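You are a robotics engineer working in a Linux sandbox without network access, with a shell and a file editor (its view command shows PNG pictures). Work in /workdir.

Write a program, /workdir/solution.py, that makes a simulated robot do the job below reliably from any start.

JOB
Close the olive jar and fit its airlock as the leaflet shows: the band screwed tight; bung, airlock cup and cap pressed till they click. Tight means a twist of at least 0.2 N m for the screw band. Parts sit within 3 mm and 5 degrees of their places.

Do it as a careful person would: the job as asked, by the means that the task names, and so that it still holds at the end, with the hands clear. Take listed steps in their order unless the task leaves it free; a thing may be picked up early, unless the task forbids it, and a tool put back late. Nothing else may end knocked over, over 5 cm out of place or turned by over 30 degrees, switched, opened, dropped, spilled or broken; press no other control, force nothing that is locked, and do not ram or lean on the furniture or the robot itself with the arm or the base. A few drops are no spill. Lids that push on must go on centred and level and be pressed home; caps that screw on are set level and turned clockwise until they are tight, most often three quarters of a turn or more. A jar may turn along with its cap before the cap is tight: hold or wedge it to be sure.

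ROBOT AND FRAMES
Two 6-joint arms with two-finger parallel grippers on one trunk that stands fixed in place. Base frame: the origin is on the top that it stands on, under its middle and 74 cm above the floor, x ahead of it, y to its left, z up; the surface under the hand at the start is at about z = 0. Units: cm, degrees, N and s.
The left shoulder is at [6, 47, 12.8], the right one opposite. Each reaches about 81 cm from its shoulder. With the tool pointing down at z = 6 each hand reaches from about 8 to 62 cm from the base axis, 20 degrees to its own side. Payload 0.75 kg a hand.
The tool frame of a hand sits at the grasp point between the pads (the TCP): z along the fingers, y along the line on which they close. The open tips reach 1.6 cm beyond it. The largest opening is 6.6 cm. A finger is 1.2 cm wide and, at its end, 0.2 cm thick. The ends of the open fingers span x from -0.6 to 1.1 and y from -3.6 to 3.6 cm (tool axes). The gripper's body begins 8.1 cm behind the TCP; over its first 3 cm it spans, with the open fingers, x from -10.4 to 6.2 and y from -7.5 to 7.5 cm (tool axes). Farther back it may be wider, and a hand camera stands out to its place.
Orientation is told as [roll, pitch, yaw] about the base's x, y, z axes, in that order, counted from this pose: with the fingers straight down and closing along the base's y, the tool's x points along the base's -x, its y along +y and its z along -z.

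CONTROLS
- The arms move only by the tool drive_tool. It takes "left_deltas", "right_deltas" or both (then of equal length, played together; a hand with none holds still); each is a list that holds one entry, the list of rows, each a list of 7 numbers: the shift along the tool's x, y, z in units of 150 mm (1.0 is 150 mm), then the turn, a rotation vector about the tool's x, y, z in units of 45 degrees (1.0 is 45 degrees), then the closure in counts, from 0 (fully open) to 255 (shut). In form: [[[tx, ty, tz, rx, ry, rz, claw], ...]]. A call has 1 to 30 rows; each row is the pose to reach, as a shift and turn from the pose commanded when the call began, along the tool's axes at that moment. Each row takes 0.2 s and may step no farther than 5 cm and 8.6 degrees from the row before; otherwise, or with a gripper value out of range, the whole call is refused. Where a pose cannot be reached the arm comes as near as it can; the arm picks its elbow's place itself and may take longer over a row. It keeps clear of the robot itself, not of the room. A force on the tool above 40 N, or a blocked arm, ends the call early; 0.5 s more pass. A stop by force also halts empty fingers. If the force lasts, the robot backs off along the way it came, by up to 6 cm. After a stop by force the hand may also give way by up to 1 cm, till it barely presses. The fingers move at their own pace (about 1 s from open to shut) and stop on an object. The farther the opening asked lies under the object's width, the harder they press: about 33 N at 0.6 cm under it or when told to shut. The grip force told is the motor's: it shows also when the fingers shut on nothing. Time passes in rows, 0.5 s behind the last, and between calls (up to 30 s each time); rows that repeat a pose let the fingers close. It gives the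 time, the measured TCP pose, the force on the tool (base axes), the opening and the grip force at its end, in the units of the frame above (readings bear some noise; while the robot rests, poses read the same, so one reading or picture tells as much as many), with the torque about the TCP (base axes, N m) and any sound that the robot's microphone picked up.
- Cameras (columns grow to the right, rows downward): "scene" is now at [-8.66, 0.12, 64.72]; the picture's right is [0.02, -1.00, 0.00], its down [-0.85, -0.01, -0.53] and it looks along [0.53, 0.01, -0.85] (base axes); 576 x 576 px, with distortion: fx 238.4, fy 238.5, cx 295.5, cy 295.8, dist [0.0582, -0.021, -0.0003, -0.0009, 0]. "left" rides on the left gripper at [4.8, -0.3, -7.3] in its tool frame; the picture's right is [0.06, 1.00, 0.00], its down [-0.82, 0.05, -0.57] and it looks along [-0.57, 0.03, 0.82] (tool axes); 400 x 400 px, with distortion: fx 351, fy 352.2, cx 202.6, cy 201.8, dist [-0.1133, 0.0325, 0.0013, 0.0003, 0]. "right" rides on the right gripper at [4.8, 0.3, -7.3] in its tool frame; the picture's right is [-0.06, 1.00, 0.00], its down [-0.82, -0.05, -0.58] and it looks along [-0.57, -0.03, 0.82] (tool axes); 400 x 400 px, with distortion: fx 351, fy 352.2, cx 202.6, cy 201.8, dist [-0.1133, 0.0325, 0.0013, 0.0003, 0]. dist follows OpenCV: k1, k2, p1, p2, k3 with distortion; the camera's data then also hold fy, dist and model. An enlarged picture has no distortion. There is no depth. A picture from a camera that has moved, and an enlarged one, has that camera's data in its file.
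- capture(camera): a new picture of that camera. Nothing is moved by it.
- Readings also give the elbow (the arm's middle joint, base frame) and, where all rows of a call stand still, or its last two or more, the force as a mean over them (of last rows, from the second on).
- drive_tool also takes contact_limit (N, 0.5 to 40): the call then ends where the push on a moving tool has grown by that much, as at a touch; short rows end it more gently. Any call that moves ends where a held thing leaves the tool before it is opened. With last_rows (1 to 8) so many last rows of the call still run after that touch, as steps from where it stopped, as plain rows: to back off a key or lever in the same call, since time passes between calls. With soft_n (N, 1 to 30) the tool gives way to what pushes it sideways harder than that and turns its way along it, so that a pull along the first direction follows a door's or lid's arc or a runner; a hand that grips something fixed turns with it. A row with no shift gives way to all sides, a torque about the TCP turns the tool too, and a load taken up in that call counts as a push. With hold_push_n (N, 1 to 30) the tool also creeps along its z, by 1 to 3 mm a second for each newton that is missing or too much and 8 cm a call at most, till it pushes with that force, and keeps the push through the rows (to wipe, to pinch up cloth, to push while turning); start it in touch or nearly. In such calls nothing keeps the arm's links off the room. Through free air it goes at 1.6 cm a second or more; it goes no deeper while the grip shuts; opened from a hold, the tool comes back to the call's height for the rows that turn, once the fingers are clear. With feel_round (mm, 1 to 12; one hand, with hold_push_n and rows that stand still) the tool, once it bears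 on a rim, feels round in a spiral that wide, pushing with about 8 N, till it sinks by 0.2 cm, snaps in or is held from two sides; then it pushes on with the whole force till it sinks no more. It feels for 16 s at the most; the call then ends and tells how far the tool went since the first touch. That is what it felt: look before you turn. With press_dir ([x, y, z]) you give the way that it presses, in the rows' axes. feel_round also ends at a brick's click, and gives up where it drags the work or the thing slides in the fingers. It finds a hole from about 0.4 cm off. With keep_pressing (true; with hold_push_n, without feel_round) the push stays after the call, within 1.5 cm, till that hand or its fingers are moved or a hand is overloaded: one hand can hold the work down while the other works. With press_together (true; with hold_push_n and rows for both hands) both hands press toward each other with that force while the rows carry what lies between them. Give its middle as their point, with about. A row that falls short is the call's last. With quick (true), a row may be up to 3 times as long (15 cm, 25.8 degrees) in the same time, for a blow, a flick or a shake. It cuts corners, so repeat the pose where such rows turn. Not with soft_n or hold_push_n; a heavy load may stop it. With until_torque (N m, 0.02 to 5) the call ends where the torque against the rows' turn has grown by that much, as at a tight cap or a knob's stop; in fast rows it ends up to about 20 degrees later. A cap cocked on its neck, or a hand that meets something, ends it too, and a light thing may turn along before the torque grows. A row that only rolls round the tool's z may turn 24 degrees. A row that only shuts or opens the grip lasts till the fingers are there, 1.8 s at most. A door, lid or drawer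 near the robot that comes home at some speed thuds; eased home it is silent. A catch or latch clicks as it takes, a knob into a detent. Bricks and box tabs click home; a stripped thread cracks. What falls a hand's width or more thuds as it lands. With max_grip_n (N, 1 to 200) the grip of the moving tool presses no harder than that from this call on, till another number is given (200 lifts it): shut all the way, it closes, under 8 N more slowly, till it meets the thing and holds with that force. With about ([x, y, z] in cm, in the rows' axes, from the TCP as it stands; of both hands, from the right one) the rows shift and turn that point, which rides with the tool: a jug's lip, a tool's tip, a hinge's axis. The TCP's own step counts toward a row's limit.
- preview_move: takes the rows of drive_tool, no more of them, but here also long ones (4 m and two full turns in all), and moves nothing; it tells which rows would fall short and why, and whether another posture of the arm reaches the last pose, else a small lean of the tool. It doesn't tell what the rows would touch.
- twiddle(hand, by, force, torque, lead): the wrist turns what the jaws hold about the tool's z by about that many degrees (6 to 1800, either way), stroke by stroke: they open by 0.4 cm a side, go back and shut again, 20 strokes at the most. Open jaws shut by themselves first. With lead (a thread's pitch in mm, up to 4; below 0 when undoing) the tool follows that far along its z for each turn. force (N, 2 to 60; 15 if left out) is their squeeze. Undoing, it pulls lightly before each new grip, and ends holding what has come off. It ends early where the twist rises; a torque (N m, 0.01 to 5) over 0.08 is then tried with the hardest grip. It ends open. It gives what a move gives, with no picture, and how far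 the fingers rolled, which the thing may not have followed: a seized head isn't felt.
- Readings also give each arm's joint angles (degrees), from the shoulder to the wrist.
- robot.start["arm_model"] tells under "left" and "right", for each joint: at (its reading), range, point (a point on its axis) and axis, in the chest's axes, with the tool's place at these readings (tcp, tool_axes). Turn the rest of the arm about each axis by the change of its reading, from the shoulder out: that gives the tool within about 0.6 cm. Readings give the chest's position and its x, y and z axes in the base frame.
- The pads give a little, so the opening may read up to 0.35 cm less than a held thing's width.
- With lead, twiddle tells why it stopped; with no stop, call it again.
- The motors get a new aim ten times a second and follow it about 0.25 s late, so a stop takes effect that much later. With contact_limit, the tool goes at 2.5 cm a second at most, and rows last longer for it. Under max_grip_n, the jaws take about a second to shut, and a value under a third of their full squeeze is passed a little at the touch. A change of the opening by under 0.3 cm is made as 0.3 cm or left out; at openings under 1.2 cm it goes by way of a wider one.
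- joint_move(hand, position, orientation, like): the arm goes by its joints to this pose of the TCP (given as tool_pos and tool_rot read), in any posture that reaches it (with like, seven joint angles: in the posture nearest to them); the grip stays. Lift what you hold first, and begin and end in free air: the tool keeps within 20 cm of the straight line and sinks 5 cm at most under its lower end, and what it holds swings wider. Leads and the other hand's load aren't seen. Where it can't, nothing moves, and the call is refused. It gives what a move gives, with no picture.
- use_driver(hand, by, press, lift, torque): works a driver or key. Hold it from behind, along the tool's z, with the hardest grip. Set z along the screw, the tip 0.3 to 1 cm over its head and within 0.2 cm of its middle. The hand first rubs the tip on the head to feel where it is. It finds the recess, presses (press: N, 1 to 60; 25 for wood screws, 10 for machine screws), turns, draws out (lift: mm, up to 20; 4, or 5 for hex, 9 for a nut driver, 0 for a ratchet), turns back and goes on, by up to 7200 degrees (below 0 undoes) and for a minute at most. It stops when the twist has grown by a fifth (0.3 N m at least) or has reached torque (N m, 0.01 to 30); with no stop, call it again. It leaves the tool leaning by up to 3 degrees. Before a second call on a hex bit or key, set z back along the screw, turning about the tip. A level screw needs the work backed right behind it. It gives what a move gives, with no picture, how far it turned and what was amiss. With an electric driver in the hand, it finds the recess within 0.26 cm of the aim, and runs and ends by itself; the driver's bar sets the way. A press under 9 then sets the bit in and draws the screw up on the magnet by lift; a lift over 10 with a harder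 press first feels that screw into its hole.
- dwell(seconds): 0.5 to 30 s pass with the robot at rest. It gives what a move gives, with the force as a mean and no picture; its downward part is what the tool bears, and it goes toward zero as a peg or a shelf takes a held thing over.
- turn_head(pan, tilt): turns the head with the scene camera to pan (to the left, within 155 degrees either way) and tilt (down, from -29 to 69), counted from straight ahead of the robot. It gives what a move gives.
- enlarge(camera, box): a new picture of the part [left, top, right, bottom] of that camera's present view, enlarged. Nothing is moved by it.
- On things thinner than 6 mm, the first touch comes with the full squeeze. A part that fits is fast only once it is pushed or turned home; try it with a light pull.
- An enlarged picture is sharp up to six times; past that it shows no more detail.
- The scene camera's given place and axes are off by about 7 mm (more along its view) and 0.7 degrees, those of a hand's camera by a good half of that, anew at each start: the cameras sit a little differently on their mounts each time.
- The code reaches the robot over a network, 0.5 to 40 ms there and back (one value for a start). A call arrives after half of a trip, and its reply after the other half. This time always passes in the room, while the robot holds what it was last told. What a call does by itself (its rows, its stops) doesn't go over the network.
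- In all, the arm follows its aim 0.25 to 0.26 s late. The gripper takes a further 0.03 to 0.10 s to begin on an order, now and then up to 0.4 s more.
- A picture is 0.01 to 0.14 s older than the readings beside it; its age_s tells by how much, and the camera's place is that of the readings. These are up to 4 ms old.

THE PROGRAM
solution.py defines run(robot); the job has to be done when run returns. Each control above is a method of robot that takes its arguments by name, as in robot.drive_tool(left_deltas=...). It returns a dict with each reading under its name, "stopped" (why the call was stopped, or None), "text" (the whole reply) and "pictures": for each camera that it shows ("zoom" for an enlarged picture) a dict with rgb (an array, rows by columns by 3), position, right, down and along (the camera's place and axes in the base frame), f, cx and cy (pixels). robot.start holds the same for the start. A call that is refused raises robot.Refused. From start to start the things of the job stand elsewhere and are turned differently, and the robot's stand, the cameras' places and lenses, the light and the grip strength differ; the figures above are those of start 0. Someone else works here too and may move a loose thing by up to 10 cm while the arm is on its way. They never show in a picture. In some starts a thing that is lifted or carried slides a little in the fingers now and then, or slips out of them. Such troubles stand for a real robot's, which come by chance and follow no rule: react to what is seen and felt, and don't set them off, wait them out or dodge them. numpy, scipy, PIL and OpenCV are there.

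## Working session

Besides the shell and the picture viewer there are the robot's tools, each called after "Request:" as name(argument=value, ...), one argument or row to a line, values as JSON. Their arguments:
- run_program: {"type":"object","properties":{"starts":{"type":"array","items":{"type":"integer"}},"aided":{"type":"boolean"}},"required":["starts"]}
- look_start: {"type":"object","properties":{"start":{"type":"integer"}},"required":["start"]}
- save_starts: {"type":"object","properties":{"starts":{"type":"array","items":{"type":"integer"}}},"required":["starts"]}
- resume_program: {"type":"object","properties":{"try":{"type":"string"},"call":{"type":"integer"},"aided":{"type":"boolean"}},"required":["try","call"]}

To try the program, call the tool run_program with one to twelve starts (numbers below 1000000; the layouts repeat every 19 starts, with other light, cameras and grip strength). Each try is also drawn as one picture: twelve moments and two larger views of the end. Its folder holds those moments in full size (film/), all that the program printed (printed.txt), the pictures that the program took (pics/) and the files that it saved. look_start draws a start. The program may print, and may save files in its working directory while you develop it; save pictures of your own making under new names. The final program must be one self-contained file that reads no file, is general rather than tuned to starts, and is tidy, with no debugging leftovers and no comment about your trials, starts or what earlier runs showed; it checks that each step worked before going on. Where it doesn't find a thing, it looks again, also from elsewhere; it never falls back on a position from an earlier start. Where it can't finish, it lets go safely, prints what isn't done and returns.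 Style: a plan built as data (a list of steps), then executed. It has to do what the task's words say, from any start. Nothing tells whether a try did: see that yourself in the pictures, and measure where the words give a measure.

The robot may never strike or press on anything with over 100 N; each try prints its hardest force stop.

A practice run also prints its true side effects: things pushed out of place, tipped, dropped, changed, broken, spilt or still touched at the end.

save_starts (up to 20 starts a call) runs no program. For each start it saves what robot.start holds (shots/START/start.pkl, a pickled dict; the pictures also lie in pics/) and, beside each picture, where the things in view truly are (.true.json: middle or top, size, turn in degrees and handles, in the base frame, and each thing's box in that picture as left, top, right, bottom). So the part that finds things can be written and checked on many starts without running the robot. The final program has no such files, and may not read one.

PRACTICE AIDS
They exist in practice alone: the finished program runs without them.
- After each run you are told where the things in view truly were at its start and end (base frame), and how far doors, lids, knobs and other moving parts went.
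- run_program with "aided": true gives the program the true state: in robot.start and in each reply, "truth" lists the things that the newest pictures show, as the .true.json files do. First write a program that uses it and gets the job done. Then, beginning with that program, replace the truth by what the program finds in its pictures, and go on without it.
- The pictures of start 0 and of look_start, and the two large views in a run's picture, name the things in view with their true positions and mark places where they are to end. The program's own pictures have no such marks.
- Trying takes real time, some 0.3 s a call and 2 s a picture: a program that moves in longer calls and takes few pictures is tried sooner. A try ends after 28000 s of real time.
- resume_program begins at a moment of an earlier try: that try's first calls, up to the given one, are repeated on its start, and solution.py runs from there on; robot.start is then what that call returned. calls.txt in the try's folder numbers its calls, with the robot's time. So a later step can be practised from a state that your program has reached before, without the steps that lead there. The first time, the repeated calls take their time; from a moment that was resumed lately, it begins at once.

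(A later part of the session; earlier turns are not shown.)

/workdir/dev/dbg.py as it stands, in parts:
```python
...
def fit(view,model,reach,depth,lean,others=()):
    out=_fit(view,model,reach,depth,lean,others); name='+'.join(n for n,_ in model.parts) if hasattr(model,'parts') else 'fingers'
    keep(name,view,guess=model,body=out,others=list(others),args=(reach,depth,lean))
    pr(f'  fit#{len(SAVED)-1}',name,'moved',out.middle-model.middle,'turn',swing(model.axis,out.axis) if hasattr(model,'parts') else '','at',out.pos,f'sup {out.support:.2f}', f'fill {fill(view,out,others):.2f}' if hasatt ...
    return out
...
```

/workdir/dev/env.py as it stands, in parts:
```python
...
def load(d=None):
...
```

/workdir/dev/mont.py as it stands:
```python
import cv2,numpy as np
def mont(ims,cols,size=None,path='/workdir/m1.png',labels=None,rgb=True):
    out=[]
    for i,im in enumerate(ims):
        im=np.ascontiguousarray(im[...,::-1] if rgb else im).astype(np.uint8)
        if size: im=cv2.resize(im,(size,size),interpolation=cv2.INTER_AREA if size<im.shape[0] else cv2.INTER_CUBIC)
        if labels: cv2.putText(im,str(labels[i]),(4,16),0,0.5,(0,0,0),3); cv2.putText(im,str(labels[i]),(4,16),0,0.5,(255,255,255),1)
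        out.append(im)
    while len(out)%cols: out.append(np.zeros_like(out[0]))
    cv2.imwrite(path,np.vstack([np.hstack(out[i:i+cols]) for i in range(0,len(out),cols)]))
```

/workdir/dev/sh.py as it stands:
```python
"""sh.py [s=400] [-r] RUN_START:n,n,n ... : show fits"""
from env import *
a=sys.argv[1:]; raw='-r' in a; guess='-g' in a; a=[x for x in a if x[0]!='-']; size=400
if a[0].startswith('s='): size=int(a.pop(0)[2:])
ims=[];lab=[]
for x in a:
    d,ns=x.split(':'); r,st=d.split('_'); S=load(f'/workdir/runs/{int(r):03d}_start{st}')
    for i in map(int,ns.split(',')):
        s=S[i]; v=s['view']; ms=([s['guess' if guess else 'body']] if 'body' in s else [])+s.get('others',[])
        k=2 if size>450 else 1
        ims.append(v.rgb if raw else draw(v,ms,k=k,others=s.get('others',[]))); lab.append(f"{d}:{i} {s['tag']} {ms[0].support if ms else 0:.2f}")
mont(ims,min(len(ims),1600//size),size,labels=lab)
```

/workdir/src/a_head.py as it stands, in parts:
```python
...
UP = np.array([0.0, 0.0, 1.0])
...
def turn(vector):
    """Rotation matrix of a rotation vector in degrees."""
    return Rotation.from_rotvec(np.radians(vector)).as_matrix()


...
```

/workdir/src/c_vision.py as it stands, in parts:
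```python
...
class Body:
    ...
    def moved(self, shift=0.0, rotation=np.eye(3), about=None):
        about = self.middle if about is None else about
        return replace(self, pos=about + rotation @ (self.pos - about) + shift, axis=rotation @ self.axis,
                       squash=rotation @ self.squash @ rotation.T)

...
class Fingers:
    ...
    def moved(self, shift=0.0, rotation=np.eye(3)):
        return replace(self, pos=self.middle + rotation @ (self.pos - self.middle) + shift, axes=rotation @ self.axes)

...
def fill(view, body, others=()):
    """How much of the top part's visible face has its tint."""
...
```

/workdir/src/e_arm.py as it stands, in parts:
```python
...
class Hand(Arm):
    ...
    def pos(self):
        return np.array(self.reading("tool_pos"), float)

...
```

```bash
cd /workdir/runs; ls 024_start7 024_start7/film | head -40; awk -F'[][ ]' '$2>=316&&$2<=372' 024_start7/log.txt | grep -v "out of reach" | cut -c1-200 | head -70; awk -F'[][ ]' '$2>=255&&$2<=282' 024_start10/log.txt | cut -c1-220
```

```text
024_start7:
calls.txt
film
film.png
log.txt
pics
printed.txt
saved.pkl
solution.py

024_start7/film:
00_0s.png
01_36s.png
02_74s.png
03_103s.png
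04_149s.png
05_206s.png
06_296s.png
07_369s.png
08_511s.png
09_631s.png
10_829s.png
11_905s.png
[316 638] put bung
[316 638] take right bung
[319 649]    TRUE band [ 0.   0.  16.2] tilt 0 yaw -37.0; JAR [40.7, 3.8, 8.3, -9.0, 0]
[319 649]   fit#128 bung moved [-0.35 -0.89  0.34] turn [ 1.04  0.42 -0.  ] at [ 25.09 -27.3    0.34] sup 0.96 fill 0.91 
[321 652]   fit#129 bung moved [ 0.28 -0.06 -0.03] turn [-0.09 -0.12  0.  ] at [ 25.43 -27.51   0.4 ] sup 0.98 fill 0.89 
[325 658]    TRUE weight [ 0.1  0.  14.4] tilt 0
[325 658]   fit#130 bung moved [-0.05 -0.04  0.06] turn [ 0.36  0.23 -0.02] at [ 24.97 -28.2    4.16] sup 0.62 fill 0.84 
[325 658]   fit#131 bung moved [-0.05 -0.04  0.06] turn [ 0.36  0.26 -0.02] at [ 24.97 -28.2    4.16] sup 0.61 fill 0.84 
[325 658]   fit#132 bung moved [-0.23 -0.76 -0.5 ] turn [-4.11  1.08  0.05] at [ 24.88 -28.59   3.61] sup 0.64 fill 0.87 
[325 658]   fit#133 bung moved [-0.11 -0.27 -0.2 ] turn [ 0.94 -0.08 -0.05] at [ 24.81 -28.86   3.98] sup 0.77 fill 0.85 
[325 658]   fit#134 bung moved [-0.12 -0.36  0.39] turn [-4.01  0.5  -0.17] at [ 25.11 -27.75   4.6 ] sup 0.35 fill 0.82 
[325 658]   fit#135 bung moved [-0.09 -0.18 -0.3 ] turn [ 3.3  -2.02  0.6 ] at [ 24.78 -29.12   4.02] sup 0.66 fill 0.85 
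[325 658]   fit#136 bung moved [-0.31 -1.12 -0.35] turn [13.05 -2.32  0.56] at [ 25.06 -27.8    4.35] sup 0.59 fill 0.84 
[325 658]   fit#137 bung moved [-0.05  0.02 -0.2 ] turn [-1.89  0.75 -0.23] at [ 24.67 -29.4    4.47] sup 0.57 fill 0.83 
[325 658] approach right bung
[327 668]    TRUE bung [-0.6 -5.  26.2] tilt 3
[327 668]   fit#138 bung moved [ 0.02 -0.06 -0.02] turn [-2.47  0.6  -0.19] at [40.9  -0.48 25.21] sup 0.75 fill 0.93 
[327 668]   fit#139 bung moved [ 0.01 -0.07 -0.01] turn [-2.86  0.89 -0.19] at [40.89 -0.5  25.21] sup 0.74 fill 0.93 
[327 668]   fit#140 bung moved [-0.08 -0.18  0.29] turn [ 0.33 -0.57  0.  ] at [40.55 -0.96 25.41] sup 0.66 fill 0.92 
[327 668]   fit#141 bung moved [-0.06 -0.16 -0.18] turn [ 0.44 -0.4  -0.04] at [41.1  -0.14 25.29] sup 0.61 fill 0.93 
[327 668]   fit#142 bung moved [0.22 0.28 0.15] turn [-1.16 -1.05  0.36] at [40.57 -0.97 25.27] sup 0.42 fill 0.94 
[327 668]   fit#143 bung moved [-0.19 -0.32 -0.17] turn [ 3.29 -0.24  1.3 ] at [41.16  0.1  25.66] sup 0.61 fill 0.92 
[327 668]   fit#144 bung moved [-0.    0.08 -0.1 ] turn [-2.36  0.23  0.58] at [40.03 -1.64 25.17] sup 0.39 fill 0.76 
[327 668]   fit#145 bung moved [-0.03 -0.07  0.06] turn [ 1.67 -1.65 -0.6 ] at [41.56  0.58 26.34] sup 0.39 fill 0.79 
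[327 668]   fit#146 band+lid moved [ 0.29 -0.3   1.22] turn [ 1.57  0.4  -0.  ] at [40.7   4.58  0.81] sup 0.71 fill 0.96 rel [ 0.03 -4.4   0.01]
[327 668] align right bung
[334 678]    TRUE bung [-0.6 -1.7 23. ] tilt 7
[334 678]   fit#147 bung moved [-0.06 -0.06  0.07] turn [-2.31  3.49  0.14] at [40.77  2.55 22.06] sup 0.65 fill 0.93 
[334 678]   fit#148 bung moved [-0.33 -0.42  0.37] turn [-2.94 -2.09 -0.07] at [40.63  2.18 22.36] sup 0.65 fill 0.88 
[334 678]   fit#149 bung moved [ 0.15  0.26 -0.28] turn [-0.21  1.57 -0.21] at [40.73  2.5  21.7 ] sup 0.69 fill 0.94 
[334 678]   fit#150 bung moved [-0.11 -0.12 -0.13] turn [-6.8   6.48  0.59] at [40.94  2.8  21.96] sup 0.79 fill 0.92 
[334 678]   fit#151 bung moved [ 0.32  0.54 -0.58] turn [ 2.93 -0.33 -0.7 ] at [40.65  2.43 21.46] sup 0.42 fill 0.90 
[334 678]   fit#152 bung moved [-0.23 -0.31 -0.13] turn [ 1.17 -2.07 -0.58] at [41.29  3.15 22.26] sup 0.51 fill 0.92 
[334 678]   fit#153 bung moved [-0.03  0.16 -0.14] turn [-0.65 -1.32  1.15] at [40.05  1.55 22.15] sup 0.45 fill 0.77 
[334 678]   fit#154 bung moved [-0.34 -0.52 -0.08] turn [-1.41  0.17 -0.57] at [41.39  3.23 22.64] sup 0.29 fill 0.88 
[334 678]   fit#155 band+lid moved [0.14 0.08 0.02] turn [-0.06 -0.83  0.  ] at [41.27  3.89  0.68] sup 0.74 fill 0.88 rel [-0.02 -1.11  0.  ]
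[341 686]    TRUE bung [-0.9 -2.1 25.1] tilt 5
[341 686]   fit#156 bung moved [-0.01 -0.    0.02] turn [-0.78  0.72  0.08] at [40.57  2.43 24.09] sup 0.78 fill 0.92 
[341 686]   fit#157 bung moved [-0.01 -0.    0.02] turn [-0.82  0.74  0.08] at [40.57  2.43 24.09] sup 0.78 fill 0.92 
[341 686]   fit#158 bung moved [ 0.2   0.33 -0.41] turn [-1.51  0.71  0.13] at [40.47  2.32 23.6 ] sup 0.75 fill 0.93 
[341 686]   fit#159 bung moved [-0.12 -0.15 -0.12] turn [-6.9   3.71  0.15] at [40.68  2.56 24.07] sup 0.67 fill 0.92 
[341 686]   fit#160 bung moved [ 0.16  0.46 -0.45] turn [ 1.31 -0.46 -0.21] at [40.16  2.07 23.62] sup 0.42 fill 0.86 
[341 686]   fit#161 bung moved [-0.27 -0.35 -0.06] turn [ 0.87 -0.01  0.27] at [40.87  2.88 24.47] sup 0.56 fill 0.91 
[341 686]   fit#162 bung moved [ 0.19  0.41 -0.37] turn [-0.58 -1.31  0.92] at [39.92  1.54 23.9 ] sup 0.46 fill 0.82 
[341 686]   fit#163 bung moved [-0.09 -0.15  0.09] turn [-1.65  0.55 -0.41] at [41.3   3.35 24.99] sup 0.41 fill 0.78 
[341 686]   fit#164 band+lid moved [-0.12 -0.06  0.01] turn [-0.    0.01 -0.  ] at [40.79  3.85  0.68] sup 0.71 fill 0.97 rel [-0.23 -1.42  0.  ]
[348 696]    TRUE bung [-1.  -2.1 24.5] tilt 7
[348 696]   fit#165 bung moved [-0.   -0.02  0.02] turn [-0.91  1.41  0.12] at [40.35  2.3  23.42] sup 0.75 fill 0.93 
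[348 696]   fit#166 bung moved [-0.01 -0.04  0.02] turn [-1.84  1.43  0.12] at [40.34  2.27 23.43] sup 0.74 fill 0.93 
[348 696]   fit#167 bung moved [ 0.19  0.26 -0.37] turn [-0.19  0.25  0.  ] at [40.26  2.18 23.  ] sup 0.67 fill 0.93 
[348 696]   fit#168 bung moved [-0.11 -0.18 -0.11] turn [-8.48  5.87  0.47] at [40.43  2.38 23.4 ] sup 0.73 fill 0.92 
[348 696]   fit#169 bung moved [ 0.32  0.52 -0.53] turn [ 3.05  2.11 -1.46] at [40.05  2.09 22.91] sup 0.39 fill 0.90 
[348 696]   fit#170 bung moved [-0.24 -0.31 -0.09] turn [2.9  0.47 1.1 ] at [40.68  2.86 23.76] sup 0.55 fill 0.91 
[348 696]   fit#171 bung moved [0.44 0.59 0.17] turn [-2.47  0.22  1.02] at [39.93  1.61 23.86] sup 0.43 fill 0.93 
[348 696]   fit#172 bung moved [0.22 0.1  0.44] turn [ 0.47 -0.71 -0.34] at [41.43  3.53 24.66] sup 0.49 fill 0.69 
[348 696]   fit#173 band+lid moved [ 0.05  0.02 -0.04] turn [-0.01 -0.01 -0.  ] at [40.85  3.87  0.65] sup 0.69 fill 0.90 rel [-0.5  -1.57  0.  ]
[355 705]    TRUE bung [-0.7 -1.6 24. ] tilt 6
[355 705]   fit#174 bung moved [-0.04 -0.06  0.02] turn [-3.1   1.55  0.05] at [40.62  2.66 22.96] sup 0.71 fill 0.93 
[355 705]   fit#175 bung moved [-0.34 -0.52  0.38] turn [ 0.19 -0.12 -0.  ] at [40.36  2.28 23.33] sup 0.70 fill 0.86 
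[355 705]   fit#176 bung moved [ 0.15  0.22 -0.27] turn [-2.26  0.08  0.25] at [40.55  2.53 22.65] sup 0.71 fill 0.93 
[355 705]   fit#177 bung moved [-0.11 -0.17 -0.14] turn [-8.81  5.73  0.2 ] at [40.73  2.84 22.91] sup 0.76 fill 0.93 
[355 705]   fit#178 bung moved [ 0.27  0.43 -0.34] turn [ 5.68 -1.65 -0.9 ] at [40.43  2.5  22.62] sup 0.47 fill 0.92 
[355 705]   fit#179 bung moved [-0.24 -0.32 -0.11] turn [ 3.07 -1.99 -0.06] at [41.02  3.31 23.27] sup 0.58 fill 0.91 
[355 705]   fit#180 bung moved [ 0.02  0.18 -0.2 ] turn [ 0.52  0.68 -0.64] at [39.84  1.72 23.02] sup 0.38 fill 0.78 
[355 705]   fit#181 bung moved [ 0.55  0.98 -0.5 ] turn [-0.65  1.22  0.65] at [41.96  4.89 23.2 ] sup 0.43 fill 0.71 
[355 705]   fit#182 band+lid moved [-0.01  0.03 -0.02] turn [-0.  0. -0.] at [40.83  3.9   0.63] sup 0.71 fill 0.93 rel [-0.21 -1.24  0.  ]
[362 722]    TRUE bung [-0.4 -0.5 21. ] tilt 7
[362 722]   fit#183 bung moved [-0.24 -0.38  0.37] turn [-3.35  2.41  0.03] at [40.73  3.42 20.37] sup 0.88 fill 0.92 
[362 722]   fit#184 band+lid moved [0.17 0.08 0.03] turn [0.01 0.01 0.  ] at [41.    3.98  0.66] sup 0.73 fill 0.96 rel [-0.27 -0.56  0.  ]
[368 738] STOP stopped in row 9 (right hand): the arm was blocked; the commanded pose is now the measured one
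[257 469] put cup
[257 469] take right cup
[260 479]    TRUE bung [ 0.  -0.1 18.4] tilt 0
[260 479]   fit#105 cup moved [ 0.55 -1.28 -0.19] turn [ 0.85 -1.38  0.42] at [  5.43 -30.46   1.71] sup 0.91 fill 0.97 
[261 481] TEXT right hand out of reach, approached as far as the arm can: row 1 (row 1: the arm would meet the robot's body; short by 0.4 cm and 0.0 degrees)
[262 481]   fit#106 cup moved [ 0.06 -0.    0.01] turn [ 0.03 -0.05 -0.01] at [  5.29 -30.59   1.54] sup 0.95 fill 0.97 
[263 482] TEXT right hand out of reach, approached as far as the arm can: row 1 (row 1: the arm would meet the robot's body; short by 2.4 cm and 2.0 degrees)
[264 482]   fit#107 cup moved [-0.03 -0.01  0.04] turn [ 0.   -0.01  0.03] at [  5.25 -30.59   1.58] sup 0.95 fill 0.97 
[265 483] TEXT right hand out of reach, approached as far as the arm can: row 1 (row 1: the arm would meet the robot's body; short by 2.3 cm and 2.0 degrees)
[266 483]   fit#108 cup moved [-0.04  0.04 -0.03] turn [-0.01  0.01 -0.01] at [  5.21 -30.56   1.55] sup 0.96 fill 0.97 
[267 484] TEXT right hand out of reach, approached as far as the arm can: row 1 (row 1: the arm would meet the robot's body; short by 2.3 cm and 2.0 degrees)
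[268 484]   fit#109 cup moved [-0.01 -0.01  0.  ] turn [ 0.01 -0.01  0.01] at [  5.2  -30.56   1.55] sup 0.95 fill 0.97 
[269 485] TEXT right hand out of reach, approached as far as the arm can: row 1 (row 1: the arm would meet the robot's body; short by 2.3 cm and 2.0 degrees)
[270 486] TEXT right hand out of reach, approached as far as the arm can: row 1 (row 1: the arm would meet the robot's body; short by 0.5 cm and 0.0 degrees)
[273 491]   fit#110 cup moved [-0.55  0.53 -0.03] turn [-0.69  1.07  1.06] at [  5.   -30.02   5.96] sup 0.10 fill 0.26 
[273 491]   fit#111 cup moved [-0.71 -0.06 -3.5 ] turn [-1.94  3.11 -2.74] at [  4.95 -30.81   2.34] sup 0.78 fill 0.94 
[273 491]   fit#112 cup moved [-0.63 -1.6   0.16] turn [ 0.1   1.27 -3.18] at [  6.14 -31.72   7.33] sup 0.20 fill 0.15 
[273 491]   fit#113 cup moved [ 0.34  0.67 -2.85] turn [ 2.95 -6.3  -3.9 ] at [  4.84 -30.88   2.78] sup 0.67 fill 0.88 
[273 491]   fit#114 cup moved [-0.33  0.84 -0.14] turn [-0.1  -2.23  2.57] at [  6.99 -28.49   8.61] sup 0.10 fill 0.09 
[273 491]   fit#115 cup moved [0. 0. 0.] turn [0. 0. 0.] at [  2.93 -32.22   4.71] sup 0.00 fill 0.00 
[273 491]   fit#116 cup moved [-0.07 -1.33 -0.08] turn [ 0.54  1.02 -1.18] at [  8.01 -30.52  10.27] sup 0.11 fill 0.07 
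[273 491]   fit#117 cup moved [0. 0. 0.] turn [0. 0. 0.] at [  1.36 -33.17   4.59] sup 0.00 fill 0.00 
[273 491] approach right cup
[276 501]   fit#118 cup moved [-0.12  0.04  0.07] turn [ 1.07 -0.7  -0.07] at [14.91 -2.31 21.12] sup 0.40 fill 0.01 
[276 501]   fit#119 cup moved [-0.82  0.97  1.17] turn [ 5.04  2.19 -0.07] at [14.03 -1.14 22.24] sup 0.50 fill 0.31 
[276 501]   fit#120 cup moved [ 0.04  0.2  -0.06] turn [-5.99  1.12  0.45] at [14.56 -3.67 18.99] sup 0.25 fill 0.01 
[276 501]   fit#121 cup moved [0. 0. 0.] turn [0. 0. 0.] at [15.23 -1.8  23.32] sup 0.00 fill 0.00 
[276 501]   fit#122 cup moved [-0.23  0.28  0.02] turn [ 1.67 -0.11 -0.27] at [13.82 -4.65 17.19] sup 0.14 fill 0.01 
[276 501]   fit#123 cup moved [0. 0. 0.] turn [0. 0. 0.] at [15.32 -1.68 25.7 ] sup 0.00 fill 0.00 
[276 501]   fit#124 cup moved [ 0.05 -0.28 -0.31] turn [ 0.91  0.32 -0.5 ] at [13.38 -7.25 15.42] sup 0.33 fill 0.00 
[276 501]   fit#125 cup moved [0. 0. 0.] turn [0. 0. 0.] at [15.22 -2.13 28.22] sup 0.00 fill 0.00 
[276 501] TROUBLE the cup is not where it was expected
[276 501] clear_up
[278 504] set_down right cup
[278 504] TROUBLE there is no free way for the right arm
[278 504] clear_up
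[280 508] set_down right cup
[280 508] TROUBLE there is no free way for the right arm
[280 508] clear_up
[282 511] set_down right cup
[282 511] TROUBLE there is no free way for the right arm
[282 511] clear_up
```

```bash
cd /workdir/dev; cat > t23.py <<'E'
from env import *
for d in sorted(glob.glob('/workdir/runs/02[1-4]_start*')):
    try: S=load(d)
    except Exception as e: continue
    for i,s in enumerate(S):
        if s['tag']=='cup' and 'args' in s and s['args'][0]>=1.0 and s['body'].pos[2]<4 and s['args'][0]!=1.5:
            v=s['view']; b=s['body']
            if not hasattr(b,'squash'): continue
            r=fit(v,b.moved(0.0,turn(180*UP)),2.5,.7,5.0)
            print(d[-11:],i,s['args'],f"{b.support:.2f} fill {fill(v,b):.2f} | rev {r.support:.2f} fill {fill(v,r):.2f}",flush=True)
E
OMP_NUM_THREADS=1 python3 t23.py; cd ../runs; awk -F'[][ ]' '$2>=455&&$2<=612' 024_start6/log.txt | grep -v "sup 0.[0-3]" | cut -c1-190 | awk 'NR<150' | head -130
```

```text
/023_start0 185 (3.0, 1.0, 4.0) 0.95 fill 0.98 | rev 0.76 fill 0.92
/023_start0 186 (1.0, 0.6, 1.0) 0.91 fill 0.98 | rev 0.84 fill 0.94
/023_start3 103 (3.0, 1.0, 4.0) 0.96 fill 0.98 | rev 0.76 fill 0.96
/023_start3 104 (1.0, 0.6, 1.0) 0.97 fill 0.97 | rev 0.76 fill 0.97
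/023_start3 106 (3.0, 1.0, 4.0) 0.91 fill 0.97 | rev 0.76 fill 0.92
/023_start3 107 (1.0, 0.6, 1.0) 0.95 fill 0.98 | rev 0.80 fill 0.92
/023_start3 117 (3.0, 1.0, 4.0) 0.92 fill 0.97 | rev 0.77 fill 0.92
/023_start3 118 (1.0, 0.6, 1.0) 0.95 fill 0.97 | rev 0.80 fill 0.92
/023_start3 124 (3.0, 1.0, 4.0) 0.93 fill 0.97 | rev 0.72 fill 0.91
/023_start3 125 (1.0, 0.6, 1.0) 0.95 fill 0.97 | rev 0.88 fill 0.93
/023_start3 131 (3.0, 1.0, 4.0) 0.91 fill 0.97 | rev 0.74 fill 0.92
/023_start3 132 (1.0, 0.6, 1.0) 0.96 fill 0.97 | rev 0.78 fill 0.92
/023_start3 138 (3.0, 1.0, 4.0) 0.89 fill 0.97 | rev 0.74 fill 0.92
/023_start3 139 (1.0, 0.6, 1.0) 0.94 fill 0.98 | rev 0.65 fill 0.94
/023_start3 145 (3.0, 1.0, 4.0) 0.90 fill 0.98 | rev 0.75 fill 0.92
/023_start3 146 (1.0, 0.6, 1.0) 0.95 fill 0.97 | rev 0.88 fill 0.93
/023_start3 152 (3.0, 1.0, 4.0) 0.00 fill 0.00 | rev 0.25 fill 0.00
/023_start3 156 (3.0, 1.0, 4.0) 0.84 fill 0.98 | rev 0.71 fill 0.91
/023_start3 157 (1.0, 0.6, 1.0) 0.96 fill 0.97 | rev 0.90 fill 0.93
/023_start7 185 (3.0, 1.0, 4.0) 0.76 fill 0.97 | rev 0.54 fill 0.92
/023_start7 186 (1.0, 0.6, 1.0) 0.88 fill 0.97 | rev 0.80 fill 0.92
/024_start0 266 (3.0, 1.0, 4.0) 0.92 fill 0.98 | rev 0.75 fill 0.92
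/024_start0 267 (1.0, 0.6, 1.0) 0.91 fill 0.98 | rev 0.86 fill 0.93
024_start10 105 (3.0, 1.0, 4.0) 0.91 fill 0.97 | rev 0.80 fill 0.91
024_start10 106 (1.0, 0.6, 1.0) 0.95 fill 0.97 | rev 0.81 fill 0.94
024_start12 335 (3.0, 1.0, 4.0) 0.89 fill 0.95 | rev 0.64 fill 0.91
024_start12 336 (1.0, 0.6, 1.0) 0.93 fill 0.95 | rev 0.66 fill 0.92
024_start14 264 (3.0, 1.0, 4.0) 0.81 fill 0.92 | rev 0.98 fill 0.97
024_start14 265 (1.0, 0.6, 1.0) 0.78 fill 0.91 | rev 0.95 fill 0.98
/024_start6 324 (3.0, 1.0, 4.0) 0.96 fill 0.96 | rev 0.60 fill 0.91
/024_start6 325 (1.0, 0.6, 1.0) 0.98 fill 0.97 | rev 0.81 fill 0.93
/024_start6 356 (3.0, 1.0, 4.0) 0.66 fill 0.96 | rev 0.67 fill 0.91
/024_start6 361 (3.0, 1.0, 4.0) 0.59 fill 0.97 | rev 0.59 fill 0.92
/024_start6 363 (3.0, 1.0, 4.0) 0.70 fill 0.97 | rev 0.62 fill 0.91
/024_start6 368 (3.0, 1.0, 4.0) 0.63 fill 0.97 | rev 0.58 fill 0.91
/024_start6 373 (3.0, 1.0, 4.0) 0.65 fill 0.97 | rev 0.63 fill 0.91
/024_start6 378 (3.0, 1.0, 4.0) 0.66 fill 0.97 | rev 0.61 fill 0.91
/024_start6 380 (3.0, 1.0, 4.0) 0.72 fill 0.97 | rev 0.48 fill 0.92
/024_start6 381 (1.0, 0.6, 1.0) 0.88 fill 0.97 | rev 0.81 fill 0.91
[456 917] put cup
[456 917] take right cup
[459 927]    TRUE bung [-0.1  0.1 18.4] tilt 0
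[459 927]   fit#324 cup moved [-0.04 -0.31  0.05] turn [-3.1  -1.54  5.12] at [ 45.87 -15.75   2.06] sup 0.96 fill 0.96 
[461 930]   fit#325 cup moved [ 0.05 -0.02  0.02] turn [-0.03 -0.02  0.15] at [ 45.66 -15.31   1.71] sup 0.98 fill 0.97 
[465 935]    TRUE band [ 0.   0.  16.2] tilt 0 yaw -154.0
[465 935]   fit#326 cup moved [-0.03  0.08  0.3 ] turn [0.19 0.13 0.43] at [ 45.34 -15.7    4.4 ] sup 0.95 fill 0.98 
[465 935] approach right cup
[467 941]    TRUE cup [ -2.7 -10.6  26.5] tilt 4
[467 941]   fit#327 cup moved [-0.02 -0.01  0.01] turn [ 0.15 -0.12  0.  ] at [22.25 -7.2  23.29] sup 0.77 fill 1.00 
[467 941]   fit#328 cup moved [-0.02 -0.01  0.01] turn [ 0.16 -0.13  0.  ] at [22.25 -7.19 23.29] sup 0.77 fill 1.00 
[467 941]   fit#329 cup moved [-0.28 -0.38 -0.03] turn [-0.55 -0.49  0.13] at [21.72 -8.02 23.39] sup 0.53 fill 1.00 
[467 941]   fit#330 cup moved [ 0.05 -0.01  0.07] turn [-3.39  3.78  0.23] at [22.38 -6.98 23.26] sup 0.43 fill 1.00 
[467 941]   fit#331 cup moved [-0.55 -0.76  0.1 ] turn [ 1.73 -2.77  0.61] at [21.33 -8.65 23.7 ] sup 0.49 fill 1.00 
[467 941]   fit#332 cup moved [ 0.04 -0.18 -0.  ] turn [-2.44  5.32  1.5 ] at [22.56 -6.64 23.22] sup 0.42 fill 1.00 
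[467 941]   fit#335 bung moved [ 0.71 -0.26 -0.01] turn [-2.61 -2.47  0.  ] at [25.7   2.33 -0.03] sup 0.88 fill 0.75 rel [ -2.45 -10.59   0.05]
[467 941] align right cup
[470 951]    TRUE cup [-1.3 -1.4 23.6] tilt 1
[470 951]   fit#336 cup moved [ 0.01 -0.01  0.  ] turn [-0.26  0.15 -0.  ] at [23.46  1.9  20.42] sup 0.68 fill 1.00 
[470 951]   fit#337 cup moved [ 0.01 -0.01  0.  ] turn [-0.26  0.16 -0.  ] at [23.46  1.9  20.42] sup 0.68 fill 1.00 
[470 951]   fit#338 cup moved [-0.13 -0.27  0.06] turn [ 0.23  0.28 -0.08] at [23.04  1.27 20.64] sup 0.42 fill 1.00 
[470 951]   fit#339 cup moved [-0.04  0.07 -0.01] turn [-4.26  0.88 -0.4 ] at [23.67  2.16 20.32] sup 0.51 fill 0.99 
[470 951]   fit#344 bung moved [ 0.09 -0.04  0.  ] turn [-0.24 -0.05  0.  ] at [24.69  3.4   0.32] sup 0.87 fill 0.76 rel [-1.2  -1.58  0.  ]
[476 966]    TRUE cup [-0.1  0.2 23.7] tilt 1
[476 966]   fit#345 cup moved [-0.01  0.02 -0.  ] turn [0.04 0.07 0.  ] at [24.59  3.57 20.48] sup 0.50 fill 1.00 
[476 966]   fit#346 cup moved [-0.01  0.02 -0.  ] turn [0.04 0.07 0.  ] at [24.59  3.57 20.48] sup 0.50 fill 1.00 
[476 966]   fit#348 cup moved [-0.03  0.1  -0.08] turn [-1.62 -0.51 -0.31] at [24.9   3.98 20.34] sup 0.41 fill 1.00 
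[476 966] TROUBLE the cup is not where it was expected
[476 966] clear_up
[478 971] set_down right cup
[482 983] STOP stopped in row 8 (right hand): the force on the tool changed by as much as was asked; the commanded pose now lies on the row's line, as far along as the tool got
[487 990]    TRUE weight [-0.1  0.1 14.4] tilt 0
[489 990] SURVEY jar[24.02  3.42]s0:0.80 float[ 41.76 -32.28]s0:0.98 cap[38.2  -1.09]s0:0.97 cup[ 14.2  -14.37]s90:0.91 fix 142
[489 990] put cup
[489 990] take right cup
[491 1012]   fit#356 cup moved [ 0.23 -0.5  -0.31] turn [0.02 0.15 6.6 ] at [ 10.92 -14.85   1.5 ] sup 0.66 fill 0.96 
[492 1012] TROUBLE the cup is not where it was expected
[492 1012] clear_up
[500 1019] SURVEY jar[23.95  3.38]s0:0.84 float[ 41.76 -32.28]s0:0.99 cap[38.2 -1.1]s0:0.97 cup[ 14.19 -14.38]s90:0.92 fix 142
[500 1019] put cup
[500 1019] take right cup
[502 1040]   fit#361 cup moved [ 0.3  -0.52 -0.06] turn [0.26 2.25 6.72] at [ 10.98 -14.91   1.87] sup 0.59 fill 0.97 
[503 1040] take right cup
[505 1046]   fit#363 cup moved [ 0.01  0.06 -0.19] turn [-0.    0.88 -0.17] at [ 10.98 -14.78   1.67] sup 0.70 fill 0.97 
[506 1046] TROUBLE the cup is not where it was expected
[506 1046] clear_up
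[514 1055] SURVEY jar[23.95  3.39]s0:0.83 float[ 41.77 -32.29]s0:0.98 cap[38.2 -1.1]s0:0.97 cup[ 14.2  -14.36]s90:0.90 fix 142
[514 1055] put cup
[514 1055] take right cup
[516 1077]   fit#368 cup moved [ 0.22 -0.53 -0.24] turn [0.09 0.77 6.89] at [ 10.91 -14.89   1.6 ] sup 0.63 fill 0.97 
[517 1077] TROUBLE the cup is not where it was expected
[517 1077] clear_up
[525 1084] SURVEY jar[23.94  3.39]s0:0.84 float[ 41.76 -32.29]s0:0.99 cap[38.19 -1.11]s0:0.97 cup[ 14.21 -14.36]s90:0.91 fix 142
[525 1084] put cup
[525 1084] take right cup
[527 1106]   fit#373 cup moved [ 0.26 -0.52 -0.31] turn [0.09 0.7  6.91] at [ 10.96 -14.88   1.53] sup 0.65 fill 0.97 
[528 1106] TROUBLE the cup is not where it was expected
[528 1106] clear_up
[536 1115] SURVEY jar[23.83  3.38]s0:0.85 float[ 41.76 -32.29]s0:0.98 cap[38.2 -1.1]s0:0.97 cup[ 14.2  -14.39]s90:0.91 fix 142
[536 1115] put cup
[536 1115] take right cup
[538 1136]   fit#378 cup moved [ 0.27 -0.51 -0.28] turn [0.06 0.5  6.69] at [ 10.96 -14.9    1.55] sup 0.66 fill 0.97 
[539 1136] take right cup
[541 1142]   fit#380 cup moved [-0.09  0.09 -0.1 ] turn [0.09 6.5  1.05] at [ 10.94 -14.8    2.09] sup 0.72 fill 0.97 
[543 1145]   fit#381 cup moved [-0.17  0.05 -0.01] turn [-0.    0.66 -0.19] at [ 11.7  -14.73   1.39] sup 0.88 fill 0.97 
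[547 1150]   fit#382 cup moved [ 0.07 -0.1   0.06] turn [-0.05 -0.2  -2.18] at [ 11.38 -15.15   4.94] sup 0.92 fill 0.98 
[547 1150] approach right cup
[549 1156]    TRUE cup [  1.2 -10.3  27. ] tilt 9
[549 1156]   fit#383 cup moved [-0.09 -0.08 -0.02] turn [-1.28  0.05  0.06] at [24.97 -6.85 23.25] sup 0.70 fill 1.00 
[549 1156]   fit#384 cup moved [-0.09 -0.08 -0.02] turn [-1.29  0.05  0.06] at [24.97 -6.85 23.25] sup 0.70 fill 1.00 
[549 1156]   fit#385 cup moved [-0.06 -0.04 -0.09] turn [ 2.07 -1.24 -0.01] at [24.91 -7.05 23.29] sup 0.51 fill 1.00 
[549 1156]   fit#386 cup moved [-0.54 -1.38  0.71] turn [ 0.52 -0.85 -0.18] at [24.74 -7.56 23.96] sup 0.54 fill 0.99 
[549 1156]   fit#387 cup moved [-0.02  0.32 -0.32] turn [ 1.03 -2.11  0.71] at [24.87 -7.19 23.28] sup 0.40 fill 1.00 
[549 1156]   fit#388 cup moved [-0.45 -1.1   0.89] turn [-10.44   2.75   0.13] at [24.79 -7.45 23.99] sup 0.53 fill 0.99 
[549 1156]   fit#390 cup moved [-0.07 -0.62  1.11] turn [ 1.26 -0.82 -0.38] at [25.55 -5.85 24.71] sup 0.54 fill 0.98 
[549 1156]   fit#391 bung moved [ 0.31  0.19 -0.44] turn [ 0.1  -5.75  0.  ] at [25.98  3.6  -0.35] sup 0.71 fill 0.72 rel [  1.35 -10.41   0.12]
[549 1156] align right cup
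[552 1165]    TRUE cup [-1.6 -1.7 23.6] tilt 2
[552 1165]   fit#392 cup moved [ 0.02 -0.   -0.02] turn [-0.27  0.22  0.  ] at [22.65  1.65 19.89] sup 0.79 fill 0.99 
[552 1165]   fit#393 cup moved [ 0.02 -0.   -0.02] turn [-0.27  0.23  0.  ] at [22.65  1.65 19.89] sup 0.79 fill 0.99 
[552 1165]   fit#394 cup moved [-0.13 -0.4  -0.14] turn [ 9.07 -3.37 -0.  ] at [22.56  1.36 19.85] sup 0.66 fill 0.98 
[552 1165]   fit#395 cup moved [0.2  0.52 0.08] turn [-9.4   2.91 -0.06] at [22.85  2.1  19.84] sup 0.59 fill 1.00 
[552 1165]   fit#396 cup moved [-0.02 -0.28  0.06] turn [ 3.69 -0.38 -0.46] at [22.31  0.74 20.32] sup 0.48 fill 0.99 
[552 1165]   fit#397 cup moved [-0.4  -1.04  0.95] turn [-7.4   1.9  -0.28] at [22.49  1.17 20.68] sup 0.50 fill 0.97 
[552 1165]   fit#398 cup moved [-0.07 -0.06 -0.07] turn [ 2.75 -2.84  1.43] at [22.3   0.51 20.55] sup 0.41 fill 0.99 
[552 1165]   fit#399 cup moved [-0.49 -0.46  0.15] turn [-0.24  1.07  0.78] at [22.59  2.67 20.22] sup 0.46 fill 0.87 
[552 1165]   fit#400 bung moved [ 0.92 -0.02  0.14] turn [-0.63 -1.03  0.  ] at [24.58  3.34 -0.19] sup 0.72 fill 0.71 rel [-1.56 -1.9   0.  ]
[555 1174]    TRUE cup [-0.1  0.2 23.6] tilt 1
[555 1174]   fit#401 cup moved [-0.02 -0.03  0.  ] turn [-0.23 -0.08 -0.  ] at [24.18  3.55 19.88] sup 0.80 fill 1.00 
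[555 1174]   fit#402 bung moved [ 0.04 -0.07 -0.01] turn [-0.01  0.    0.  ] at [24.2   3.51 -0.21] sup 0.95 fill 0.94 rel [-0.03  0.04  0.  ]
[556 1177] bear 2.09 0.0 went [ 0.   -0.03 -1.86] F [0.9, -0.6, 3.3]
[557 1177]    TRUE cup [-0.1  0.2 21.7] tilt 3
[557 1177]   fit#403 cup moved [0.02 0.1  0.03] turn [-2.64  0.39 -0.01] at [24.18  3.47 18.05] sup 0.81 fill 1.00 rel [ 0.07  0.9  -0.02]
[557 1177]   fit#404 bung moved [ 0.02 -0.01  0.02] turn [ 0.09 -0.25  0.  ] at [24.31  3.54 -0.18] sup 0.60 fill 0.68 rel [-0.04 -0.04  0.  ]
[557 1177] GAUGE cup held [-0.02 -0.05  0.36] slant 2.7 sup 0.81 w 3.46
[560 1182] in_place cup
[560 1182] come_over cup
[563 1191]    TRUE cup [-0.1  0.1 21.5] tilt 0
[563 1191]   fit#405 bung+cup moved [-0.05  0.16  0.12] turn [ 0.02  0.01 -0.  ] at [24.14  3.6   0.06] sup 0.93 fill 0.91 
[566 1196]    TRUE lid [-0.1  0.1 17.2] tilt 0
[566 1196]   fit#406 bung+cup moved [-0.05 -0.04 -0.04] turn [ 0.01  0.01 -0.  ] at [24.1   3.55  0.02] sup 0.97 fill 0.89 
[567 1196]   fit#407 cup moved [-0.01  0.01  0.01] turn [ 0.4   0.21 -0.  ] at [24.08  3.58 17.93] sup 0.95 fill 0.89 rel [ 0.09 -0.16 -0.  ]
[567 1196] GAUGE cup free [-0.03  0.04  0.01] slant 0.5 sup 0.95 w 1.69
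[567 1196] press cup
[567 1196] come_over cup
[572 1205]   fit#409 cup moved [-0.02  0.03  0.  ] turn [ 0.32  0.2  -0.  ] at [24.07  3.6  17.92] sup 0.95 fill 0.91 
[573 1207] TEXT heard: snap
[573 1207] bear 1.67 8.0 went [ 0.04  0.   -1.44] F [2.2, -4.7, 19.7]
[576 1212] put float
[576 1212] take right float
[579 1220]    TRUE cup [-0.1  0.1 21.4] tilt 0
[579 1220]   fit#410 float moved [-0.03  1.54 -0.04] turn [ 3.06 -0.64  0.  ] at [ 41.74 -30.66  -0.04] sup 0.95 fill 0.97 
[581 1222]   fit#411 float moved [ 0.37 -0.1   0.12] turn [ 0.   0.1 -0. ] at [ 42.   -31.29  -0.18] sup 0.96 fill 0.98 
[583 1225]    TRUE bung [-0.1  0.1 18.4] tilt 0
[583 1225]   fit#412 float moved [-0.04 -0.04 -0.02] turn [ 0.09 -0.01 -0.  ] at [ 41.97 -31.33  -0.2 ] sup 0.95 fill 0.98 
[587 1230]   fit#413 float moved [-0.02  0.15  0.1 ] turn [ 0.83 -1.   -0.01] at [ 41.39 -31.42   3.11] sup 1.00 fill 0.88 
[587 1230] approach right float
[589 1235]    TRUE float [ 2.7 -4.1 31.8] tilt 1; band [ 0.   0.  16.2] tilt 0 yaw -154.0
[589 1235]   fit#414 float moved [-0.    0.05 -0.06] turn [-0.05  0.25 -0.  ] at [26.92 -0.62 29.71] sup 0.99 fill 0.92 
[589 1235]   fit#415 bung+cup moved [-0.43 -0.38 -0.31] turn [-1.22 -0.41  0.  ] at [23.92  2.69 -0.51] sup 0.97 fill 0.91 rel [ 3.21 -3.95  0.01]
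[589 1235] align right float
[592 1241]    TRUE float [-0.4  0.  27.8] tilt 1
[592 1241]   fit#416 float moved [ 0.   -0.07 -0.01] turn [-0.18 -0.35  0.  ] at [23.75  3.46 25.77] sup 1.00 fill 0.93 
[592 1241]   fit#417 bung+cup moved [ 0.34  0.14 -0.02] turn [ 0.22  0.59 -0.  ] at [23.8   3.64 -0.41] sup 0.94 fill 0.89 rel [-0.32 -0.08  0.  ]
[594 1244]    TRUE float [-0.1  0.1 27. ] tilt 0
[594 1244]   fit#418 float moved [0.02 0.02 0.  ] turn [0.12 0.12 0.  ] at [24.12  3.56 24.98] sup 1.00 fill 0.94 
[594 1244]   fit#419 bung+cup moved [ 0.   -0.01  0.04] turn [-0.   -0.01 -0.  ] at [24.13  3.51 -0.38] sup 0.96 fill 0.88 rel [-0.    0.05  0.  ]
[595 1247] bear 2.85 0.0 went [-0.09  0.07 -2.93] F [-2.2, -8.7, -4.0]
[596 1247]    TRUE float [-0.2  0.1 24.1] tilt 2
[596 1247]   fit#420 float moved [-0.   -0.01  0.04] turn [-0.15  0.01  0.  ] at [24.    3.45 22.07] sup 0.99 fill 0.91 rel [ 0.26  0.86 -0.01]
```

```bash
cd /workdir/dev; python3 sh.py s=530 24_6:345,356,336; python3 - <<'E'
from PIL import Image
a=Image.open('/workdir/m1.png'); a.save('/workdir/m2.png')
E
python3 sh.py s=530 -r 24_6:345,356,336; python3 - <<'E'
from PIL import Image
a=Image.open('/workdir/m1.png');b=Image.open('/workdir/m2.png'); c=Image.new('RGB',(a.width,a.height*2)); c.paste(a,(0,0)); c.paste(b,(0,a.height)); c.save('/workdir/m1.png')
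E
```

```text
(no output)
```

View /workdir/m1.png

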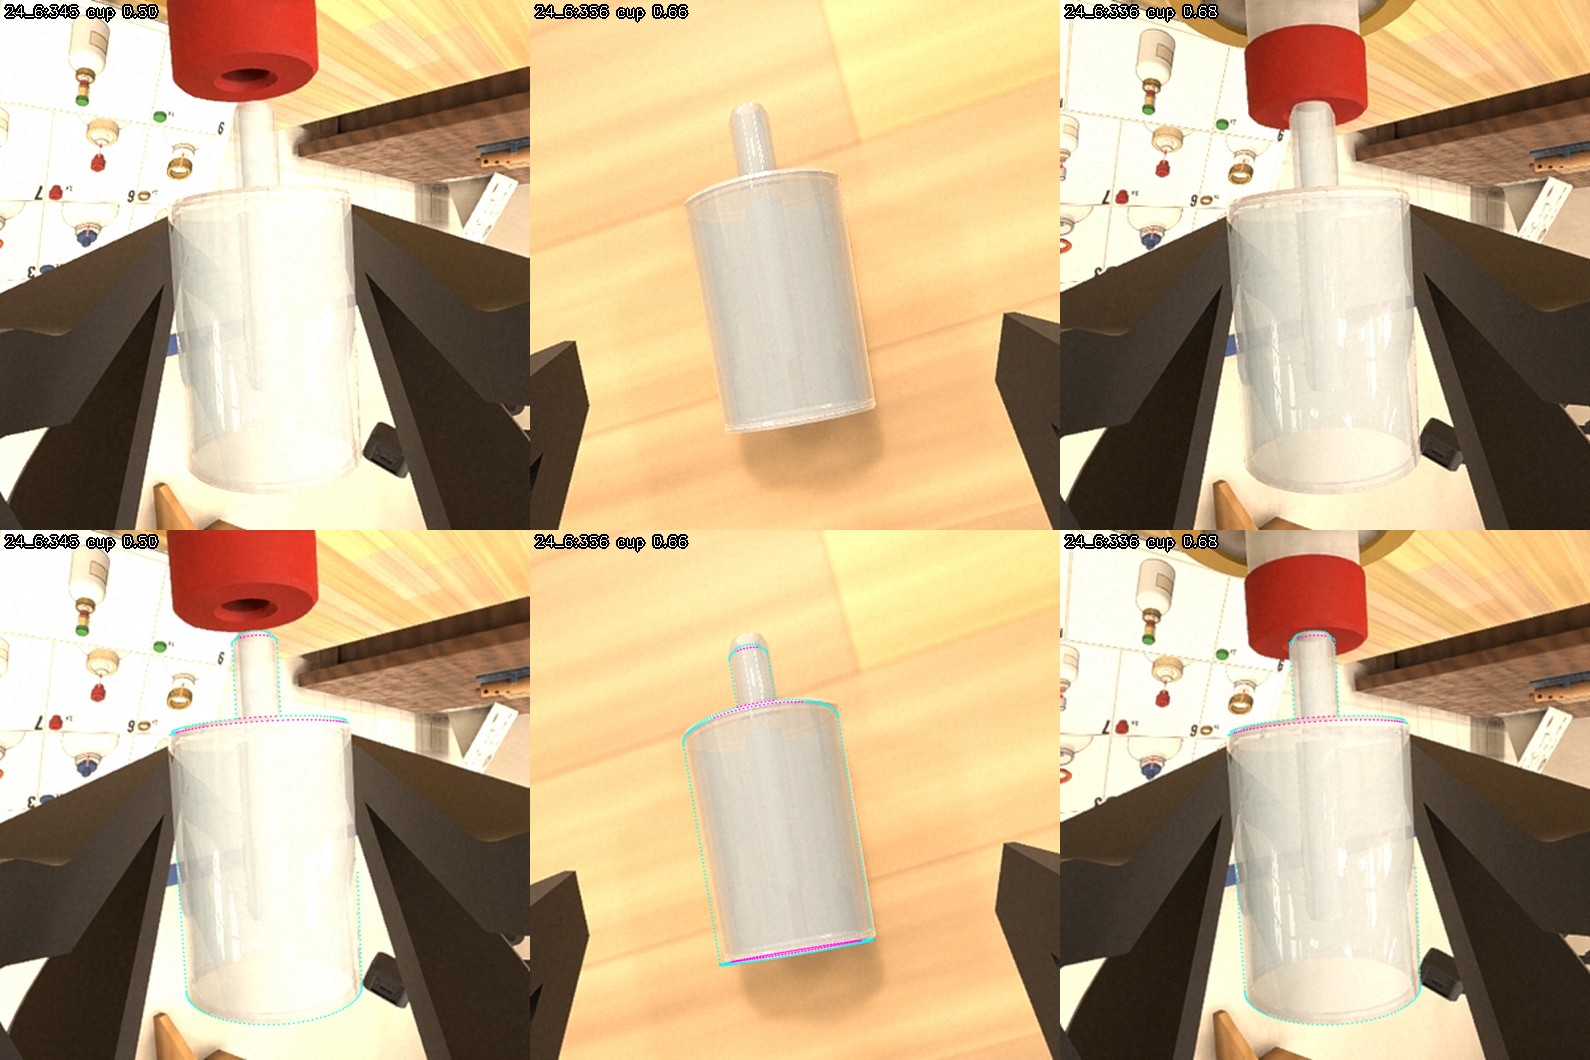

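```bash
cd /workdir/runs; for d in 022_start* 023_start* 024_start*; do grep -E "GAUGE (float|cap|cup)|TRUE.*(float|cap|cup)" $d/log.txt | awk -v d=$d '/TRUE/{t=$0; sub(/.*TRUE/,"",t); n=split(t,a,";"); for(i=1;i<=n;i++){split(a[i],w," "); T[w[1]]=a[i]}} /GAUGE/{print d,$0,"|",T[$4]}' | cut -c1-170; done; awk -F'[][ ]' '$2>=597&&$2<=620' 024_start6/log.txt | cut -c1-190
```

```text
023_start0 [505 979] GAUGE cup [ 0.02 -0.09  0.24] slant 1.4 |  cup [-0.3 -0.1 21.6] tilt 2
023_start0 [563 1072] GAUGE float [0.15 0.14 1.55] slant 0.6 |  float [ 0.1  0.  23.6] tilt 0
023_start0 [571 1084] GAUGE float [0.05 0.07 1.73] slant 0.3 |  float [ 0.   0.  23.6] tilt 0
023_start0 [576 1092] GAUGE float [-0.01 -0.01  0.07] slant 0.8 |  float [ 0.   0.  22.1] tilt 0
023_start0 [595 1123] GAUGE cap [-0.04 -0.05  0.25] slant 0.2 |  cap [-0.1 -0.1 24.8] tilt 0
023_start7 [467 926] GAUGE cup [-0.1  -0.01  0.18] slant 3.1 |  cup [ 0.1  0.1 21.6] tilt 3
023_start7 [593 1175] GAUGE float [ 0.16 -0.22  3.56] slant 22.9 |  float [ 0.3 -0.2 24.1] tilt 1
023_start7 [648 1279] GAUGE float [0.19 0.22 1.52] slant 0.3 |  float [ 0.3  0.2 23.7] tilt 1
023_start7 [687 1353] GAUGE float [ 0.24 -0.14  1.45] slant 1.4 |  float [ 0.4 -0.2 23.5] tilt 2
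024_start0 [497 962] GAUGE cup held [-0.12 -0.13  0.64] slant 6.7 sup 0.88 w 3.47 |  cup [ 0.1  0.3 22. ] tilt 6
024_start0 [506 976] GAUGE cup free [ 0.08  0.01 -0.  ] slant 0.6 sup 0.93 w 4.98 |  cup [-0.1  0.1 21.5] tilt 0
024_start0 [556 1061] GAUGE float held [-0.02 -0.11  1.73] slant 2.3 sup 1.00 w 2.14 |  float [ 0.   0.1 23.8] tilt 3
024_start0 [561 1067] GAUGE float free [-0.01  0.02  0.06] slant 0.3 sup 0.89 w 2.54 |  float [ 0.   0.1 22.1] tilt 0
024_start0 [582 1103] GAUGE cap held [-0.02 -0.08  0.29] slant 0.3 sup 0.98 w 4.13 |  cap [ 0.   0.  24.7] tilt 0
024_start0 [587 1109] GAUGE cap free [-0.04 -0.09  0.26] slant 0.2 sup 0.95 w 5.1 |  cap [ 0.   0.  24.7] tilt 0
024_start12 [650 1143] GAUGE cup held [0.04 0.02 0.19] slant 1.1 sup 0.84 w 3.53 |  cup [-0.2 -0.1 21.6] tilt 0
024_start12 [659 1158] GAUGE cup free [-0.01 -0.01  0.  ] slant 0.1 sup 0.96 w 5.02 |  cup [-0.1 -0.1 21.5] tilt 0
024_start12 [688 1207] GAUGE float held [0.04 0.02 2.13] slant 1.0 sup 0.99 w 2.17 |  float [-0.1  0.  24.2] tilt 1
024_start12 [693 1213] GAUGE float free [0.02 0.19 0.04] slant 2.2 sup 0.99 w 2.55 |  float [-0.1  0.  22.1] tilt 0
024_start12 [713 1247] GAUGE cap held [-0.02 -0.03  0.24] slant 0.8 sup 0.98 w 4.18 |  cap [-0.1  0.  24.7] tilt 0
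024_start12 [718 1254] GAUGE cap free [-0.03 -0.03  0.21] slant 0.6 sup 0.93 w 5.17 |  cap [-0.1  0.  24.7] tilt 0
024_start14 [734 1343] GAUGE cup held [-0.04  0.21  0.22] slant 3.1 sup 0.81 w 3.42 |  cup [-0.2  0.1 23.5] tilt 176
024_start6 [557 1177] GAUGE cup held [-0.02 -0.05  0.36] slant 2.7 sup 0.81 w 3.46 |  cup [-0.1  0.2 21.7] tilt 3
024_start6 [567 1196] GAUGE cup free [-0.03  0.04  0.01] slant 0.5 sup 0.95 w 1.69 |  cup [-0.1  0.1 21.5] tilt 0
024_start6 [596 1247] GAUGE float held [-0.1  -0.04  2.03] slant 1.9 sup 0.99 w 2.12 |  float [-0.2  0.1 24.1] tilt 2
024_start6 [601 1253] GAUGE float free [-0.21  0.43 -0.38] slant 3.6 sup 0.90 w 2.56 |  float [-0.2  0.2 22.1] tilt 0
024_start6 [615 1279] GAUGE float free [-0.13  0.06 -0.  ] slant 0.7 sup 0.96 w 3.17 |  float [-0.2  0.2 22.1] tilt 0
024_start6 [634 1316] GAUGE cap held [ 0.01 -0.01  0.19] slant 0.5 sup 0.98 w 4.14 |  cap [-0.1  0.1 24.7] tilt 0
024_start6 [639 1323] GAUGE cap free [-0.03  0.06  0.19] slant 0.9 sup 0.93 w 5.15 |  cap [-0.1  0.1 24.7] tilt 0
[599 1251] in_place float
[599 1251] come_over float
[601 1253]    TRUE weight [-0.1  0.1 14.4] tilt 0; float [-0.2  0.2 22.1] tilt 0
[601 1253]   fit#422 float moved [-0.15  0.42 -0.36] turn [-0.51  3.4   0.  ] at [23.87  3.91 19.62] sup 0.90 fill 0.94 rel [ 1.43 -0.23 -0.04]
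[601 1253]   fit#423 bung+cup moved [-0.04 -0.03  0.02] turn [-0.2  -0.23  0.  ] at [24.17  3.41 -0.35] sup 0.95 fill 0.86 rel [-0.21  0.43  0.  ]
[601 1253] GAUGE float free [-0.21  0.43 -0.38] slant 3.6 sup 0.90 w 2.56
[601 1253] TROUBLE the float does not lie in its place
[601 1253] clear_up
[609 1261] SURVEY jar[23.97  3.38]s0:0.81 cap[38.2 -1.1]s0:0.97 fix 142
[609 1261] put float
[609 1261] in_place float
[609 1261] come_over float
[611 1274]   fit#427 bung+cup+float moved [ 0.06  0.07 -0.11] turn [ 0.02  0.   -0.  ] at [24.16  3.62 -0.09] sup 0.74 fill 0.84 
[614 1279]   fit#428 bung+cup+float moved [-0.08 -0.06 -0.02] turn [ 0.01  0.01 -0.  ] at [24.08  3.55 -0.11] sup 0.71 fill 0.87 
[615 1279]   fit#429 float moved [-0.11  0.08  0.01] turn [ 0.05  0.83 -0.  ] at [23.95  3.63 20.25] sup 0.96 fill 0.93 rel [ 0.44 -0.1  -0.  ]
[615 1279]   fit#430 bung+cup moved [-0.01  0.01  0.01] turn [ 0.2   0.12 -0.  ] at [24.04  3.64 -0.1 ] sup 0.96 fill 0.83 rel [-0.13  0.06  0.  ]
[615 1279] GAUGE float free [-0.13  0.06 -0.  ] slant 0.7 sup 0.96 w 3.17
[615 1279] put cap
[615 1279] take left cap
[617 1287]   fit#431 cap moved [-0.27  0.13  0.31] turn [ 0.59 -0.27  0.  ] at [37.93 -0.96  0.31] sup 0.86 fill 0.92 
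[619 1290]   fit#432 cap moved [0.05 0.09 0.01] turn [ 0.38 -0.01 -0.  ] at [37.94 -0.94  0.36] sup 0.94 fill 0.92 
```

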